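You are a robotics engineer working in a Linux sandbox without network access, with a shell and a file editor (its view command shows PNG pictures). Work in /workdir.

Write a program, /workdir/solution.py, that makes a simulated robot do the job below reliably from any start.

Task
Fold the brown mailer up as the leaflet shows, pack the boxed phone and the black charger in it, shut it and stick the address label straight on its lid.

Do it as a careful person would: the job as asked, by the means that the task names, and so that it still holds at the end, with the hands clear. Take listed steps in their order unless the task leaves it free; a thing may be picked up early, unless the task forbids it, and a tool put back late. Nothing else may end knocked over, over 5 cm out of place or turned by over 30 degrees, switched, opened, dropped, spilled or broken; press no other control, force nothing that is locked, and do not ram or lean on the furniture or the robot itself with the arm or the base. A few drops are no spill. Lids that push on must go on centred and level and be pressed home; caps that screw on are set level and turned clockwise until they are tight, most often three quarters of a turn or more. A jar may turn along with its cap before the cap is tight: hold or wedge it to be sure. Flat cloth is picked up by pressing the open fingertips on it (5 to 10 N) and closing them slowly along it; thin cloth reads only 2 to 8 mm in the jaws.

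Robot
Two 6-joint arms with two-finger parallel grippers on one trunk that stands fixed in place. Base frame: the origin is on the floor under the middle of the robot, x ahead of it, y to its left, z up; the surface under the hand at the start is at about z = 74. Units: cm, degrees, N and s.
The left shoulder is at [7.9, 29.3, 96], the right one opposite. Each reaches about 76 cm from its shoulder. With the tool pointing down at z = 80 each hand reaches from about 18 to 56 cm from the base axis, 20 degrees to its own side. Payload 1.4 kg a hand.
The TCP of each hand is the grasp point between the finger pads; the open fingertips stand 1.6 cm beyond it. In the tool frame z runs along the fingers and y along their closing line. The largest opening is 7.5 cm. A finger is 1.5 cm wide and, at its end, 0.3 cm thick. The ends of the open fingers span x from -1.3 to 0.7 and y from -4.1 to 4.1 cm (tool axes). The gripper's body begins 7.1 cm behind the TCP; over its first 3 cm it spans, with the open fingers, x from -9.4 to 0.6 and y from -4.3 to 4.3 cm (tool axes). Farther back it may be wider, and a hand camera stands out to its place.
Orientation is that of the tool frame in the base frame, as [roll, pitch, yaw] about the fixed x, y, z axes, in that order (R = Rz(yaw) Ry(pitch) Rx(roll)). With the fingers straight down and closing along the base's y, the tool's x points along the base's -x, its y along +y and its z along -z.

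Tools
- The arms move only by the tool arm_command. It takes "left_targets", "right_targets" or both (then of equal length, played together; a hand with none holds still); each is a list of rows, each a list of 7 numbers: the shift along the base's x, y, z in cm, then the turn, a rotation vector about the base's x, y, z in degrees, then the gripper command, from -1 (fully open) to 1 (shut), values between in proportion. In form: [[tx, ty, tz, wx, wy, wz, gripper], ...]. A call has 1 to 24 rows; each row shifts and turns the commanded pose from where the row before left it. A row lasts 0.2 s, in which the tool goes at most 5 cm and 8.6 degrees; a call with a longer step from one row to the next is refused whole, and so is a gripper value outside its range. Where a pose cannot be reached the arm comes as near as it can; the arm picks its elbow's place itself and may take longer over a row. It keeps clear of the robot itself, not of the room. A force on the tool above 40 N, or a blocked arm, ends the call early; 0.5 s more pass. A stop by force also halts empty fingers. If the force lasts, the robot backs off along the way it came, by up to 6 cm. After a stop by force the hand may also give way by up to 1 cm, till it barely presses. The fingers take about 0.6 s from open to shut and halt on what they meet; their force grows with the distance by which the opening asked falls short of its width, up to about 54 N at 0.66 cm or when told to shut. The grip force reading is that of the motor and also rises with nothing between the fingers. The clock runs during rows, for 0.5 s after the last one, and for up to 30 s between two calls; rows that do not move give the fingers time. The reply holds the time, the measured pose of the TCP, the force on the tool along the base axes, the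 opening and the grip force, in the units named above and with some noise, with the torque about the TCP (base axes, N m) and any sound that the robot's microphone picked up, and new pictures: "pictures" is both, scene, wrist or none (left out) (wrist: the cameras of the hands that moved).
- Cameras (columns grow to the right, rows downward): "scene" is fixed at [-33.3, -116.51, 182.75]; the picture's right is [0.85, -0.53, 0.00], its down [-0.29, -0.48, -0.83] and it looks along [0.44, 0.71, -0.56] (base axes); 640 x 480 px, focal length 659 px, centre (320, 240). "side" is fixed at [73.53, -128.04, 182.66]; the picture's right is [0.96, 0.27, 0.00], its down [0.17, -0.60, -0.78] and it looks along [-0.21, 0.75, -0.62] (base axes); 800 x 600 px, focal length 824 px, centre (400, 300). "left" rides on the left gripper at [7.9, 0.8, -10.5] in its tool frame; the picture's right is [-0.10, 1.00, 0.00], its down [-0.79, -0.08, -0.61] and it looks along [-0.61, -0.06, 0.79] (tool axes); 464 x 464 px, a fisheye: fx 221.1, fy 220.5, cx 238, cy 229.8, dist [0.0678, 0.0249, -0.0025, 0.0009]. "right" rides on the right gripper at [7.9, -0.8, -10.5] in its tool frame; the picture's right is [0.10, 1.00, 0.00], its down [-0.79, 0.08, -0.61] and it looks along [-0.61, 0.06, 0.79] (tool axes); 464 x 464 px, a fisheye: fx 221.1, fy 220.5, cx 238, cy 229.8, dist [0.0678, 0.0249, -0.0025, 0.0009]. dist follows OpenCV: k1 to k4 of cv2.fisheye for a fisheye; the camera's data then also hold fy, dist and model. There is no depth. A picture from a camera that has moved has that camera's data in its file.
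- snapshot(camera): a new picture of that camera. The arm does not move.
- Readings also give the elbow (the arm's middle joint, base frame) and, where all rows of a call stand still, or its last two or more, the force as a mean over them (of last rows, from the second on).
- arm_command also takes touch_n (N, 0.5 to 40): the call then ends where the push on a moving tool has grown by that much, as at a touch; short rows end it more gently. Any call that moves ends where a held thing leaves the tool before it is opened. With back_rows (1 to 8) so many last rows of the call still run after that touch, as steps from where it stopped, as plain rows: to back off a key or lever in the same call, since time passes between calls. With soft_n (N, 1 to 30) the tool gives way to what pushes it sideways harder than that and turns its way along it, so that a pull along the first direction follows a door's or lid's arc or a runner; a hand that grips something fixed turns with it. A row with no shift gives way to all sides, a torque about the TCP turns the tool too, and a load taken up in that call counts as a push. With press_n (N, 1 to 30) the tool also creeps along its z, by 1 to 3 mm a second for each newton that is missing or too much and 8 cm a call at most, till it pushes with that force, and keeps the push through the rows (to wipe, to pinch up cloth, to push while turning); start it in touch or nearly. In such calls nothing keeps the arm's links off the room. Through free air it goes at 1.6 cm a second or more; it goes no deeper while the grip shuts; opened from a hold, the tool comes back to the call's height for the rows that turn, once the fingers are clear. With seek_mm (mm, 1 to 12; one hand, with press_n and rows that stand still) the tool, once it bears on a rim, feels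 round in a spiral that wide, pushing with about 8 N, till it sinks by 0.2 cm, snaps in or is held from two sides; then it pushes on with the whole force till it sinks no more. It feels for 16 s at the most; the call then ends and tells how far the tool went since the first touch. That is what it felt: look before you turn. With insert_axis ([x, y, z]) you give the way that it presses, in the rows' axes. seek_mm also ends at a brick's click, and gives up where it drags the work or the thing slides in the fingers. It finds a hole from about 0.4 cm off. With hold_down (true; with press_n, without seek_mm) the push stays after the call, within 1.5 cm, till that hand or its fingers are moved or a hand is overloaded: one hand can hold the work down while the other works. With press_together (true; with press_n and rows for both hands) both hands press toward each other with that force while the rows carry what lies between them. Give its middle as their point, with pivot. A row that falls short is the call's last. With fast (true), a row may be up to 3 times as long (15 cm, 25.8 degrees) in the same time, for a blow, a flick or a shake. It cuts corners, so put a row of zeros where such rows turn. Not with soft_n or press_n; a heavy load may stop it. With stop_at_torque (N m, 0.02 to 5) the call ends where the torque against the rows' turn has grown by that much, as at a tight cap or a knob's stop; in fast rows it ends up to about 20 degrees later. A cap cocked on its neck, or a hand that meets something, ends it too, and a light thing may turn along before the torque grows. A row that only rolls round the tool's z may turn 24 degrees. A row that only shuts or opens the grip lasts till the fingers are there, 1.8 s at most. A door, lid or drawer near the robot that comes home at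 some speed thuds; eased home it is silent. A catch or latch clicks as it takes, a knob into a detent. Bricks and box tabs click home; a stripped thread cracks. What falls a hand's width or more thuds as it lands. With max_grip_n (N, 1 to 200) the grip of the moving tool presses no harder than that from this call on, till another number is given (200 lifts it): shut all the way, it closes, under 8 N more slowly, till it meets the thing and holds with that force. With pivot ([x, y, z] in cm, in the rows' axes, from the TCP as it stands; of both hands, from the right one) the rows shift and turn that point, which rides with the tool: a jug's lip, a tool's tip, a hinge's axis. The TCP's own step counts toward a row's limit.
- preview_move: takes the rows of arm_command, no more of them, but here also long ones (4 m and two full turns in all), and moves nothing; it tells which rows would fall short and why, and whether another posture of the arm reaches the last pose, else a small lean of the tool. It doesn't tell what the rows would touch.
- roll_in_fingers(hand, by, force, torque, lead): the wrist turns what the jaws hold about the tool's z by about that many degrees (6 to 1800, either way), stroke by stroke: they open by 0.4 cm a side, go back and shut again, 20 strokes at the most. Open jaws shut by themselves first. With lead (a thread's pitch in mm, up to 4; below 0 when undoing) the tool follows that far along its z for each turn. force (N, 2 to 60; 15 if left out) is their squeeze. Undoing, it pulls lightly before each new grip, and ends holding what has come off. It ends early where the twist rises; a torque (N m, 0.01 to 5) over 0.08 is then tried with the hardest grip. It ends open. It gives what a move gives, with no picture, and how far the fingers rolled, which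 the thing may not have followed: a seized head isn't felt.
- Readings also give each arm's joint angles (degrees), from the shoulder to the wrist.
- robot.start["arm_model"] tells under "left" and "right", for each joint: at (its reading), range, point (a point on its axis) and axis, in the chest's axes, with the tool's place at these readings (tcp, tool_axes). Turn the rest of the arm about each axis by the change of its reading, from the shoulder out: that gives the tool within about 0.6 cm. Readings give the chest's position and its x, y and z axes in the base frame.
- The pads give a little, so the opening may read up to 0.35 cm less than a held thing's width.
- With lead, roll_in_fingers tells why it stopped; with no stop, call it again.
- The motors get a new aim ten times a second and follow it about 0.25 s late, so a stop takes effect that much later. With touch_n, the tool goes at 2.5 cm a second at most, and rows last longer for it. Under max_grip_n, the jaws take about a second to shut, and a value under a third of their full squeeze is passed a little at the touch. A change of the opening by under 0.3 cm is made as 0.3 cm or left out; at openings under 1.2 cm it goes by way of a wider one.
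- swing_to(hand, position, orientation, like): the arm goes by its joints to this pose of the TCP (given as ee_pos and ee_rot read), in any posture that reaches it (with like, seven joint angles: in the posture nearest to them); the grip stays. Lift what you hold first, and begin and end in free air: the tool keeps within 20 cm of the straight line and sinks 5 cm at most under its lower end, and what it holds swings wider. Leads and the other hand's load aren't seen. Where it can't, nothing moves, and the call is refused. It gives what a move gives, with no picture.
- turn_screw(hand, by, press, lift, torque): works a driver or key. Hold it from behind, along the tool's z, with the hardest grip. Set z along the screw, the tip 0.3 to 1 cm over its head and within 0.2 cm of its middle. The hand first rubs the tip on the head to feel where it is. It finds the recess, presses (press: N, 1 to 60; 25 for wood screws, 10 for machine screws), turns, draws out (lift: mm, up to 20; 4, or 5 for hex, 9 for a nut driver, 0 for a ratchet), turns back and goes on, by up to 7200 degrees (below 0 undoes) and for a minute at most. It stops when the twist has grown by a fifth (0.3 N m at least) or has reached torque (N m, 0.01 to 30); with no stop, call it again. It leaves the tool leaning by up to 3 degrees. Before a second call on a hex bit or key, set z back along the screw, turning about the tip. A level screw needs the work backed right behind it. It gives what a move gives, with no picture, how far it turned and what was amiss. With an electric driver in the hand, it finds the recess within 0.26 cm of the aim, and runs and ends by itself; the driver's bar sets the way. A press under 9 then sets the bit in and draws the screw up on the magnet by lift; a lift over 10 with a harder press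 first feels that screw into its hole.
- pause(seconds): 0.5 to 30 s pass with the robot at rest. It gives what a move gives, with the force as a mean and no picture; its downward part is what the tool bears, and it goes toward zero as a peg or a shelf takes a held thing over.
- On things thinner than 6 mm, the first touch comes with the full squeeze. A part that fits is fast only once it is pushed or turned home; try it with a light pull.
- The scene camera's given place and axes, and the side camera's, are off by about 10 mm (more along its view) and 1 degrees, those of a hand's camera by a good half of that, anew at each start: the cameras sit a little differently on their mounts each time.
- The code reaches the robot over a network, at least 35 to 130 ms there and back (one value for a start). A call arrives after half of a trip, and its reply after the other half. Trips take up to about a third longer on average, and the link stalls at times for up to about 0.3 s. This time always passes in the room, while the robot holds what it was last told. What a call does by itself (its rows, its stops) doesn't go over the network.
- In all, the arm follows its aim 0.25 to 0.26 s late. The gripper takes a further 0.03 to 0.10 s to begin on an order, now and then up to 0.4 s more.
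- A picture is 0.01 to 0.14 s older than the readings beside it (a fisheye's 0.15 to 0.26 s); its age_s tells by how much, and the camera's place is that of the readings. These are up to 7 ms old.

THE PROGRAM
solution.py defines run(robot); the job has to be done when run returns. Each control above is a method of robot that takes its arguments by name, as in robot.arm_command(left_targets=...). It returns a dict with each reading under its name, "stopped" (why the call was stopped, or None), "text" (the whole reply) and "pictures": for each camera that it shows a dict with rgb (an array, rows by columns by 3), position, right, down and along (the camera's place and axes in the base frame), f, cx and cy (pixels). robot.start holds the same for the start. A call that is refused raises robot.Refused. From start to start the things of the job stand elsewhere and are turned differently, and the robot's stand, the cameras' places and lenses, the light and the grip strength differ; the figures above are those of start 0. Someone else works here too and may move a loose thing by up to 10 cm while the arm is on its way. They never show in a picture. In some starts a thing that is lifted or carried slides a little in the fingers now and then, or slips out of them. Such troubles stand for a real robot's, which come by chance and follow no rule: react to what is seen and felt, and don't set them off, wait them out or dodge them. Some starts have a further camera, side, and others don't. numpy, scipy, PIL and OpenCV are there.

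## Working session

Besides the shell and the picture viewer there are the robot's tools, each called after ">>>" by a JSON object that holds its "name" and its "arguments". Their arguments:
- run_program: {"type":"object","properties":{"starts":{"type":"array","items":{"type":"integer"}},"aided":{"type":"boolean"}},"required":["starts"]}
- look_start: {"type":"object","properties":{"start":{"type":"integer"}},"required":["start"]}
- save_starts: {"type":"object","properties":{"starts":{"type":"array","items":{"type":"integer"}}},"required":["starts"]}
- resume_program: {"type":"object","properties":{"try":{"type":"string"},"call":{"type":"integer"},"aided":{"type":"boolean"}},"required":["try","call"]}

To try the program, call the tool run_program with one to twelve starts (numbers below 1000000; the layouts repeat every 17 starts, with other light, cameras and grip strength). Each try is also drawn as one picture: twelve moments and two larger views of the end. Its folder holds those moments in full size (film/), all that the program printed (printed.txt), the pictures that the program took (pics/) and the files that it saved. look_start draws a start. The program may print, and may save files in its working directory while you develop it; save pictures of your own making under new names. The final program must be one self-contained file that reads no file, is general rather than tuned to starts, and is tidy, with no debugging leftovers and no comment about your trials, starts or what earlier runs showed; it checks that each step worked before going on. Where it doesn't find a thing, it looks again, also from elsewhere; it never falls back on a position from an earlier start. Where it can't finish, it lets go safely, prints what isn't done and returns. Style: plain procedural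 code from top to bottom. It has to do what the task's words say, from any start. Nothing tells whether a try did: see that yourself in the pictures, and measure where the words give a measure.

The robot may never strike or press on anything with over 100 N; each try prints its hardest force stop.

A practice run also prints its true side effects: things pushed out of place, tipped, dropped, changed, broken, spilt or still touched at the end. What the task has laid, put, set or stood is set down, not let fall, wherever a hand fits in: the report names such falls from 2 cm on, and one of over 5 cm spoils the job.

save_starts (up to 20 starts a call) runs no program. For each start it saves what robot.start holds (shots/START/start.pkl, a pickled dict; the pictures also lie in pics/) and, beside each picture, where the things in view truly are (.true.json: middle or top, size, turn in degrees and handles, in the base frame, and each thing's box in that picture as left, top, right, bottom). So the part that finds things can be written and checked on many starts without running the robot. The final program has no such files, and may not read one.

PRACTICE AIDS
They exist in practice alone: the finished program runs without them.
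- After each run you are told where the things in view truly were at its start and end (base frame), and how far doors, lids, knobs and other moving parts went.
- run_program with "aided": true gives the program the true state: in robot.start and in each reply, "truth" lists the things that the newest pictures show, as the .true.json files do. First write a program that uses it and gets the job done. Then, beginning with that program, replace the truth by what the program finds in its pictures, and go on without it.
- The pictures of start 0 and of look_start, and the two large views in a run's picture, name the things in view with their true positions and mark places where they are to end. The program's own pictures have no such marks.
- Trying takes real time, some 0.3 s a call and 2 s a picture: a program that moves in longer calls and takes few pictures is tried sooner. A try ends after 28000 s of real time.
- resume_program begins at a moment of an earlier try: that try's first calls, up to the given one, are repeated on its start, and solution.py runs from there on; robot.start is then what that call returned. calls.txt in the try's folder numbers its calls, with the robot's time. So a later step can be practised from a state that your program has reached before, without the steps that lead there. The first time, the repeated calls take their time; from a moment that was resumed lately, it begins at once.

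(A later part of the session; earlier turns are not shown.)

View /workdir/tmp/b.png

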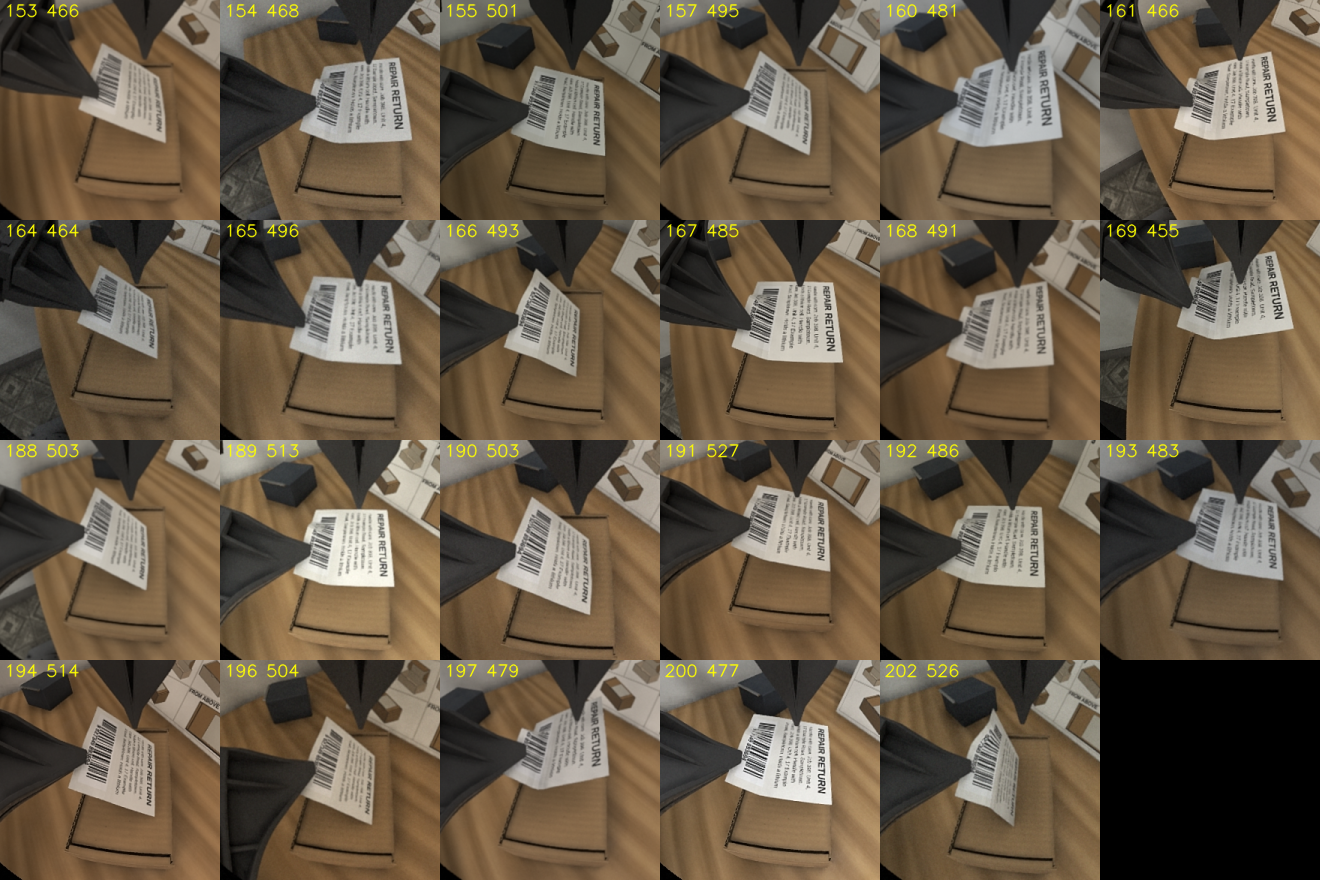

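View /workdir/tmp/a.png

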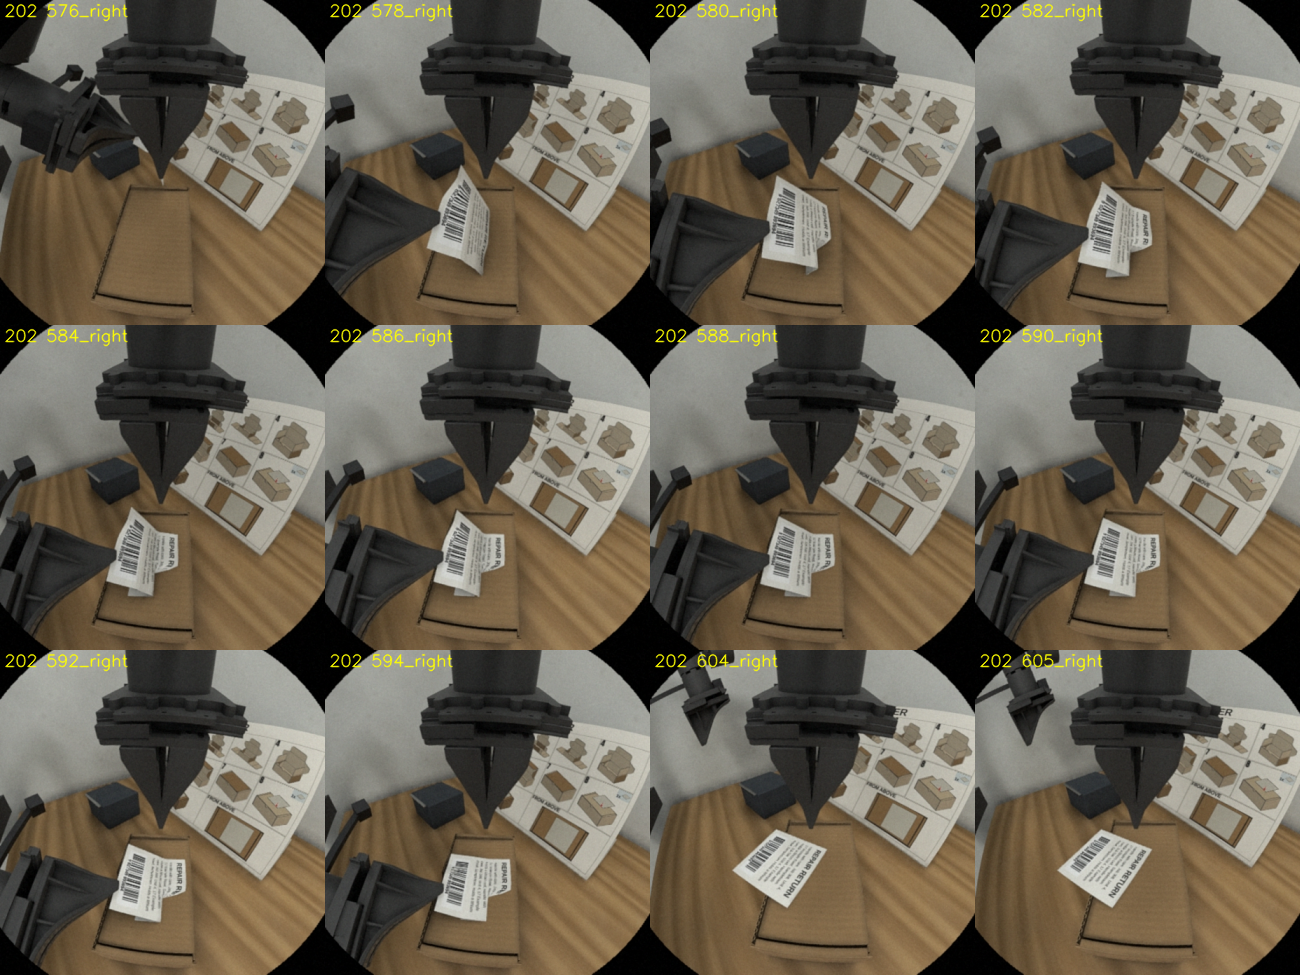

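```bash
cd /workdir; for d in runs/137_* runs/13[23]_*; do [ -f $d/log.txt ] || continue; echo "-- $d"; sed -n '/== 20/,/== 21/p' $d/log.txt | grep -E "LOOK|take_label" | sed 's/  */ /g' | cut -c1-200 | tail -7 | grep -E "LOOK label|take_label:(9|8)" | tail -2; done 2>/dev/null | head -90
```

```text
-- runs/137_start136
#435 attempt:66>take_label:87 L[-33.9 24.6 16.1] w0.00 g47 F[ 0 0 -2] 
 LOOK label 0.86 [-0.03 -0.57 5.68] [ 3.3 49.6 1.3] | T M(43.7,2.4,-38,t0) lid=None L[42.9, 2.0, 86.3] rel[-0.4 -0.8] yaw-1 t46 z[82.8, 89.9] fd[38.6, 44.4, 77.7]
-- runs/137_start161
#421 attempt:66>take_label:87 L[-13.6 30.1 16.1] w0.02 g53 F[ 2 0 -1] 
 LOOK label 0.75 [ 0.4 -1.43 7. ] [ -1.1 -13.6 0.9] | T M(43.3,3.4,-45,t0) lid=None L[42.5, 2.3, 87.8] rel[ 0.2 -1.3] yaw1 t16 z[86.4, 89.2] fd[60.1, 32.0, 77.7]
-- runs/137_start171
#486 attempt:66>take_label:87 L[-5.8 27.8 16.3] w0.00 g60 F[-1 0 0] 
 LOOK label 0.83 [ 0.89 -0.78 6.35] [ 0.8 -1.3 0.8] | T M(44.4,2.0,-39,t0) lid=None L[44.7, 1.0, 87.9] rel[ 0.9 -0.6] yaw2 t6 z[86.7, 89.1] fd[60.7, 32.7, 77.7]
-- runs/137_start173
#435 attempt:66>take_label:87 L[-13.2 25. 15.6] w0.03 g52 F[-1 2 -2] 
 LOOK label 0.7 [ 0.84 -0.95 6.61] [ 1.5 -2.8 0.9] | T M(43.1,2.3,-39,t0) lid=None L[43.2, 1.1, 88.0] rel[ 0.8 -0.9] yaw1 t10 z[86.8, 89.2] fd[53.8, 34.2, 77.7]
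-- runs/137_start175
#467 attempt:66>take_label:87 L[-28.2 22.1 16.2] w0.03 g49 F[-2 1 -2] 
 LOOK label 0.71 [ 0.44 -1.17 6.27] [ 0.4 -3. -0.3] | T M(42.7,2.0,-40,t0) lid=None L[42.2, 0.9, 88.0] rel[ 0.3 -1.2] yaw1 t6 z[86.9, 89.1] fd[41.0, 39.7, 77.7]
-- runs/137_start176
#434 attempt:66>take_label:87 L[-19.9 18.9 15.9] w0.00 g54 F[ 2 0 -2] 
 LOOK label 0.74 [ 0.62 -0.96 5.85] [-0.2 -0.6 -0.8] | T M(45.1,2.0,-40,t0) lid=None L[44.8, 0.9, 87.9] rel[ 0.5 -1. ] yaw0 t3 z[86.8, 89.0] fd[47.8, 32.4, 77.7]
-- runs/137_start179
#452 attempt:66>take_label:87 L[-27.3 21.1 16.2] w0.03 g58 F[ 1 0 -1] 
 LOOK label 0.66 [ 1.03 -1.4 6.38] [ -0. -14. -2.1] | T M(44.5,3.2,-53,t0) lid=None L[44.0, 1.6, 87.1] rel[ 1. -1.4] yaw-1 t15 z[85.6, 88.5] fd[51.3, 35.9, 77.7]
-- runs/137_start180
#482 attempt:66>take_label:87 L[-32.4 10.2 16.3] w0.04 g57 F[ 1 0 -1] 
 LOOK label 0.77 [ 0.81 -0.72 6.31] [ 1.5 10.9 1. ] | T M(45.5,1.3,-46,t0) lid=None L[45.6, 0.3, 87.7] rel[ 0.8 -0.6] yaw0 t10 z[86.0, 89.4] fd[35.1, 35.9, 77.7]
-- runs/137_start181
#441 attempt:66>take_label:87 L[-13.1 37. 15.3] w0.03 g54 F[ 1 1 -1] 
 LOOK label 0.68 [ 0.38 -0.55 6.71] [ 1.8 -19.2 3.5] | T M(43.6,3.8,-37,t0) lid=None L[43.5, 3.4, 87.9] rel[ 0.2 -0.4] yaw5 t29 z[85.6, 90.3] fd[60.8, 45.0, 77.7]
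-- runs/137_start182
#469 attempt:66>take_label:87 L[-32.4 28.5 16.2] w0.00 g48 F[-1 1 -1] 
 LOOK label 0.92 [ 0.43 -0.98 5.01] [-1.4 43.3 1.8] | T M(44.7,2.7,-38,t0) lid=None L[44.2, 1.9, 85.4] rel[ 0.1 -0.9] yaw2 t41 z[82.3, 88.5] fd[43.8, 46.5, 77.7]
-- runs/137_start184
#469 attempt:66>take_label:87 L[-36.1 28.6 16.3] w0.04 g55 F[ 2 1 -1] 
 LOOK label 0.75 [ 0.68 -1.21 6.84] [ -0.3 -13.5 1.3] | T M(44.3,2.7,-39,t0) lid=None L[44.0, 1.5, 87.7] rel[ 0.5 -1.1] yaw2 t16 z[86.3, 89.1] fd[40.1, 48.8, 77.7]
-- runs/137_start185
#448 attempt:66>take_label:87 L[-18.7 19.7 15.8] w0.00 g60 F[ 2 1 -1] 
 LOOK label 0.7 [ 0.84 -1.29 6.45] [ -2.5 -12.2 -0.5] | T M(43.5,-2.3,-40,t0) lid=None L[43.4, -3.5, 87.8] rel[ 0.7 -1. ] yaw1 t9 z[86.5, 89.0] fd[47.9, 27.7, 77.7]
-- runs/132_start109
-- runs/133_start136
#431 attempt:66>take_label:86 L[-33.7 24.6 16.3] w0.00 g54 F[-1 0 -2] 
 LOOK label 0.57 [-1.46 -0.61 3.76] [-4.9 35.6 -0. ] | T M(43.7,2.6,-38,t0) lid=None L[42.9, 2.5, 84.5] rel[-0.6 -0.6] yaw3 t55 z[80.7, 88.3] fd[38.7, 44.4, 77.7]
-- runs/133_start137
#487 attempt:66>take_label:86 L[-7.4 27.7 16.5] w0.00 g58 F[-2 2 0] 
 LOOK label 0.6 [-0.77 -0.85 3.69] [-5.6 33.7 2.3] | T M(44.8,1.7,-41,t0) lid=None L[44.0, 1.4, 84.4] rel[-0.4 -0.8] yaw5 t49 z[80.7, 88.1] fd[60.7, 32.7, 77.7]
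-- runs/133_start138
#444 attempt:66>take_label:86 L[-20.7 17.8 16.1] w0.00 g58 F[ 0 0 -1] 
 LOOK label 0.84 [ 0.63 -1.02 4.65] [-0.4 13.7 -0.3] | T M(43.0,-2.5,-40,t0) lid=None L[43.1, -3.8, 85.8] rel[ 0.9 -0.9] yaw0 t19 z[83.6, 87.9] fd[42.6, 29.3, 77.7]
-- runs/133_start139
#436 attempt:66>take_label:86 L[-13.1 25.1 15.3] w0.03 g51 F[ 0 2 -1] 
 LOOK label 0.84 [ 1.07 -1. 5.15] [0.2 2. 0.3] | T M(43.0,2.2,-39,t0) lid=None L[43.3, 0.8, 86.7] rel[ 1.1 -0.9] yaw0 t6 z[85.3, 88.1] fd[53.8, 34.2, 77.7]
-- runs/133_start140
#450 attempt:66>take_label:86 L[-21.2 25.2 15.7] w0.01 g54 F[ 0 0 -2] 
 LOOK label 0.75 [ 0.3 -1.45 5.05] [-3.9 5.4 -2.7] | T M(44.8,2.3,-39,t0) lid=None L[44.5, 1.4, 86.3] rel[ 0.3 -0.9] yaw-1 t10 z[84.7, 87.8] fd[49.7, 38.7, 77.7]
-- runs/133_start141
#445 attempt:66>take_label:86 L[-27.9 22.4 16.3] w0.02 g51 F[ 0 0 -1] 
 LOOK label 0.71 [ 0.3 -1.05 4.19] [-4.2 16.9 -0.4] | T M(42.7,2.0,-40,t0) lid=None L[42.7, 0.9, 85.5] rel[ 0.7 -0.8] yaw0 t23 z[82.9, 88.1] fd[41.1, 39.7, 77.7]
-- runs/133_start142
#416 attempt:66>take_label:86 L[-19.7 19. 15.8] w0.02 g52 F[ 0 0 -3] 
 LOOK label 0.64 [ 1.01 -0.5 4.57] [-0.2 -2.8 1.2] | T M(45.1,2.0,-39,t0) lid=None L[45.2, 0.8, 86.7] rel[ 0.8 -0.9] yaw1 t11 z[85.4, 88.0] fd[47.8, 32.4, 77.7]
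-- runs/133_start145
#419 attempt:66>take_label:86 L[-27.6 21.2 16.2] w0.03 g54 F[ 1 1 -2] 
 LOOK label 0.47 [ 0.97 -1.15 4.84] [ 3.3 -2.6 1.9] | T M(44.6,2.8,-53,t0) lid=None L[44.0, 1.2, 85.9] rel[ 0.9 -1.4] yaw0 t22 z[84.1, 87.6] fd[51.3, 35.9, 77.7]
-- runs/133_start146
#456 attempt:66>take_label:86 L[-30.6 13.7 16.2] w0.03 g57 F[ 1 2 -1] 
 LOOK label 0.76 [ 0.02 -0.69 5.32] [ 0.5 12.4 0. ] | T M(45.2,1.4,-40,t0) lid=None L[45.0, 1.0, 86.6] rel[ 0.1 -0.4] yaw0 t12 z[84.7, 88.6] fd[35.1, 35.9, 77.7]
-- runs/133_start148
-- runs/133_start150
#448 attempt:66>take_label:86 L[-36.1 28.7 16.2] w0.02 g57 F[ 0 0 -1] 
 LOOK label 0.67 [ 0.61 -0.36 4.67] [ 0.7 -0.8 4.9] | T M(44.3,2.6,-39,t0) lid=None L[44.7, 2.1, 86.5] rel[ 0.6 -0.1] yaw7 t13 z[84.7, 88.2] fd[40.1, 48.8, 77.7]
-- runs/133_start152
 LOOK label 0.56 [-1.65 -0.11 4.37] [-3.9 32.1 2.9] | T M(43.1,3.7,-24,t0) lid=None L[42.6, 3.8, 84.8] rel[-0.5 -0.1] yaw4 t55 z[80.7, 88.9] fd[39.8, 35.5, 77.7]
```

```bash
cd /workdir; for d in runs/137_start{136,182,161,171,181,180} runs/133_start{137,152}; do echo "-- $d"; sed -n '/== 20/,/== 21/p' $d/log.txt | grep -E "LOOK|take_label" | sed 's/  */ /g; s/attempt:6.>//' | cut -c1-170 | tail -10 ; done
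```

```text
-- runs/137_start136
 LOOK find label 0.84 [34.8 44.7] -8 | T [35.1, 44.9, 81.5] -98.0 0
#428 take_label:82 L[-36.8 23.4 8.6] w4.50 g0 F[ 1 -1 0] 
#429 take_label:83 L[-34.2 24.2 8. ] w4.50 g0 F[-1 -1 1] 
#430 take_label:84 L[-33.9 24.4 8.5] w0.03 g48 F[-4 -2 3] 
#431 take_label:86 L[-34. 24.5 9.1] w0.00 g48 F[ 0 0 -2] 
#432 take_label:86 L[-34.1 24.6 9.3] w0.03 g47 F[-2 -2 0] 
#433 take_label:86 L[-34.1 24.6 9.3] w0.03 g47 F[-1 -2 -2] 
#434 take_label:86 L[-34.1 24.7 9.3] w0.00 g47 F[ 0 -1 0] 
#435 take_label:87 L[-33.9 24.6 16.1] w0.00 g47 F[ 0 0 -2] 
 LOOK label 0.86 [-0.03 -0.57 5.68] [ 3.3 49.6 1.3] | T M(43.7,2.4,-38,t0) lid=None L[42.9, 2.0, 86.3] rel[-0.4 -0.8] yaw-1 t46 z[82.8, 89.9] fd[38.6, 44.4, 77.7]
-- runs/137_start182
 LOOK find label 0.86 [39. 46.7] -9 | T [40.1, 47.1, 81.5] -98.0 0
#462 take_label:82 L[-35.1 27.2 7.9] w4.48 g0 F[ 0 -1 0] 
#463 take_label:83 L[-32.6 28.2 8. ] w4.48 g0 F[-2 -1 0] 
#464 take_label:84 L[-32.6 28.6 8.7] w0.00 g47 F[-4 -1 4] 
#465 take_label:86 L[-32.6 28.8 9.1] w0.00 g47 F[ 2 1 -3] 
#466 take_label:86 L[-32.7 28.8 9.4] w0.00 g48 F[ 0 -2 1] 
#467 take_label:86 L[-32.8 28.9 9.5] w0.00 g47 F[-1 1 0] 
#468 take_label:86 L[-32.8 29. 9.5] w0.00 g48 F[ 0 -1 -1] 
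#469 take_label:87 L[-32.4 28.5 16.2] w0.00 g48 F[-1 1 -1] 
 LOOK label 0.92 [ 0.43 -0.98 5.01] [-1.4 43.3 1.8] | T M(44.7,2.7,-38,t0) lid=None L[44.2, 1.9, 85.4] rel[ 0.1 -0.9] yaw2 t41 z[82.3, 88.5] fd[43.8, 46.5, 77.7]
-- runs/137_start161
 LOOK find label 0.71 [58.8 33.2] -35 | T [57.0, 34.0, 81.5] -124.0 0
#414 take_label:82 L[-16.8 29.1 8.1] w4.56 g0 F[-1 -1 2] 
#415 take_label:83 L[-14. 29.7 8. ] w4.56 g0 F[-2 0 2] 
#416 take_label:84 L[-14.2 29.7 8.7] w0.02 g53 F[-8 2 6] 
#417 take_label:86 L[-14.1 29.7 8.9] w0.02 g53 F[-3 0 0] 
#418 take_label:86 L[-13.8 29.8 9.4] w0.02 g53 F[-1 -2 1] 
#419 take_label:86 L[-13.8 29.7 9.3] w0.02 g52 F[-2 -2 1] 
#420 take_label:86 L[-13.8 29.8 9.5] w0.02 g53 F[-2 -1 1] 
#421 take_label:87 L[-13.6 30.1 16.1] w0.02 g53 F[ 2 0 -1] 
 LOOK label 0.75 [ 0.4 -1.43 7. ] [ -1.1 -13.6 0.9] | T M(43.3,3.4,-45,t0) lid=None L[42.5, 2.3, 87.8] rel[ 0.2 -1.3] yaw1 t16 z[86.4, 89.2] fd[60.1, 32.0, 77.7]
-- runs/137_start171
 LOOK find label 0.83 [55.9 31.7] 40 | T [57.8, 30.5, 81.5] -52.0 0
#479 take_label:82 L[-6.6 24.4 8.1] w4.47 g0 F[0 0 1] 
#480 take_label:83 L[-5.9 27.2 8.3] w4.47 g0 F[-2 2 1] 
#481 take_label:84 L[-5.9 26.9 8.9] w0.00 g59 F[-4 -2 3] 
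#482 take_label:86 L[-5.9 27. 9.1] w0.00 g59 F[ 2 -4 1] 
#483 take_label:86 L[-5.9 27. 9.1] w0.00 g59 F[ 1 -3 1] 
#484 take_label:86 L[-5.8 27.4 9.3] w0.00 g59 F[ 0 -1 2] 
#485 take_label:86 L[-5.9 27.5 9.5] w0.00 g59 F[ 1 -3 1] 
#486 take_label:87 L[-5.8 27.8 16.3] w0.00 g60 F[-1 0 0] 
 LOOK label 0.83 [ 0.89 -0.78 6.35] [ 0.8 -1.3 0.8] | T M(44.4,2.0,-39,t0) lid=None L[44.7, 1.0, 87.9] rel[ 0.9 -0.6] yaw2 t6 z[86.7, 89.1] fd[60.7, 32.7, 77.7]
-- runs/137_start181
 LOOK find label 0.77 [58.1 42.4] 16 | T [57.2, 43.9, 81.5] -72.0 0
#434 take_label:82 L[-14.9 34.6 8.4] w4.46 g0 F[0 0 1] 
#435 take_label:83 L[-13.1 36.8 8.1] w4.46 g0 F[-2 -1 0] 
#436 take_label:84 L[-13.3 36.6 8.8] w0.02 g53 F[-11 -3 8] 
#437 take_label:86 L[-13.3 36.6 8.8] w0.02 g53 F[-6 -1 3] 
#438 take_label:86 L[-13.3 36.6 8.9] w0.03 g54 F[-6 -2 4] 
#439 take_label:86 L[-13.3 36.7 8.9] w0.03 g54 F[-6 -2 4] 
#440 take_label:86 L[-13.1 37. 9.4] w0.03 g54 F[-1 0 2] 
#441 take_label:87 L[-13.1 37. 15.3] w0.03 g54 F[ 1 1 -1] 
 LOOK label 0.68 [ 0.38 -0.55 6.71] [ 1.8 -19.2 3.5] | T M(43.6,3.8,-37,t0) lid=None L[43.5, 3.4, 87.9] rel[ 0.2 -0.4] yaw5 t29 z[85.6, 90.3] fd[60.8, 45.0, 77.7]
-- runs/137_start180
 LOOK find label 0.91 [28.9 35. ] 33 | T [31.9, 34.0, 81.5] -59.0 0
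#475 take_label:82 L[-32.7 6.9 8.3] w4.45 g0 F[0 0 1] 
#476 take_label:83 L[-32.4 9.8 8. ] w4.45 g0 F[ 0 0 -1] 
#477 take_label:84 L[-32.3 9.8 8.9] w0.04 g57 F[-5 -5 8] 
#478 take_label:86 L[-32.3 9.8 9.2] w0.04 g57 F[-1 -4 0] 
#479 take_label:86 L[-32.1 10.1 9.4] w0.04 g58 F[ 1 -1 -1] 
#480 take_label:86 L[-32.2 10.1 9.6] w0.04 g57 F[-1 -4 2] 
#481 take_label:86 L[-32.3 10.2 9.8] w0.04 g57 F[-2 -3 3] 
#482 take_label:87 L[-32.4 10.2 16.3] w0.04 g57 F[ 1 0 -1] 
 LOOK label 0.77 [ 0.81 -0.72 6.31] [ 1.5 10.9 1. ] | T M(45.5,1.3,-46,t0) lid=None L[45.6, 0.3, 87.7] rel[ 0.8 -0.6] yaw0 t10 z[86.0, 89.4] fd[35.1, 35.9, 77.7]
-- runs/133_start137
 LOOK find label 0.87 [55.8 31.7] 40 | T [57.8, 30.5, 81.5] -52.0 0
#480 take_label:81 L[-8.3 24.4 8.3] w4.44 g0 F[0 1 0] 
#481 take_label:82 L[-7.5 27.1 8.2] w4.44 g0 F[-4 2 0] 
#482 take_label:83 L[-7.4 26.8 8.9] w0.00 g59 F[-3 -3 3] 
#483 take_label:85 L[-7.5 26.8 9.1] w0.00 g59 F[ 0 -4 0] 
#484 take_label:85 L[-7.6 26.9 9.1] w0.00 g58 F[-1 -5 1] 
#485 take_label:85 L[-7.7 26.9 9.2] w0.00 g59 F[ 1 -3 2] 
#486 take_label:85 L[-7.8 26.9 9.2] w0.00 g58 F[ 0 -4 2] 
#487 take_label:86 L[-7.4 27.7 16.5] w0.00 g58 F[-2 2 0] 
 LOOK label 0.6 [-0.77 -0.85 3.69] [-5.6 33.7 2.3] | T M(44.8,1.7,-41,t0) lid=None L[44.0, 1.4, 84.4] rel[-0.4 -0.8] yaw5 t49 z[80.7, 88.1] fd[60.7, 32.7, 77.7]
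-- runs/133_start152
 LOOK find label 0.13 [ 62.2 -34.6] -29 | T [35.4, 35.9, 91.1] -178.0 95
#430 take_label:69>spot:84 L[-24.8 29.6 20.1] w0.02 g57 F[-2 -1 -2] 
 LOOK find label 0.22 [ 69.2 -28.2] 15 | T [35.2, 41.1, 91.2] -178.0 96
#432 take_label:69>spot:84 L[-17.5 14.5 20. ] w0.02 g56 F[-2 1 -1] 
 LOOK find label 0.18 [ 80.6 -20.5] -4 | T [35.8, 23.9, 91.0] -179.0 89
#434 take_label:69>spot:84 L[-13.9 29.6 20. ] w0.02 g56 F[-2 -1 -2] 
 LOOK find label 0.22 [ 70.8 -28. ] 18 | T [45.6, 36.5, 91.7] -178.0 90
#436 take_label:69>spot:84 L[-27.8 28.4 19.9] w0.02 g57 F[1 0 0] 
 LOOK find label 0.18 [ 68.4 -28.4] 19 | T [32.0, 40.9, 91.0] -178.0 90
 LOOK label 0.56 [-1.65 -0.11 4.37] [-3.9 32.1 2.9] | T M(43.1,3.7,-24,t0) lid=None L[42.6, 3.8, 84.8] rel[-0.5 -0.1] yaw4 t55 z[80.7, 88.9] fd[39.8, 35.5, 77.7]
```

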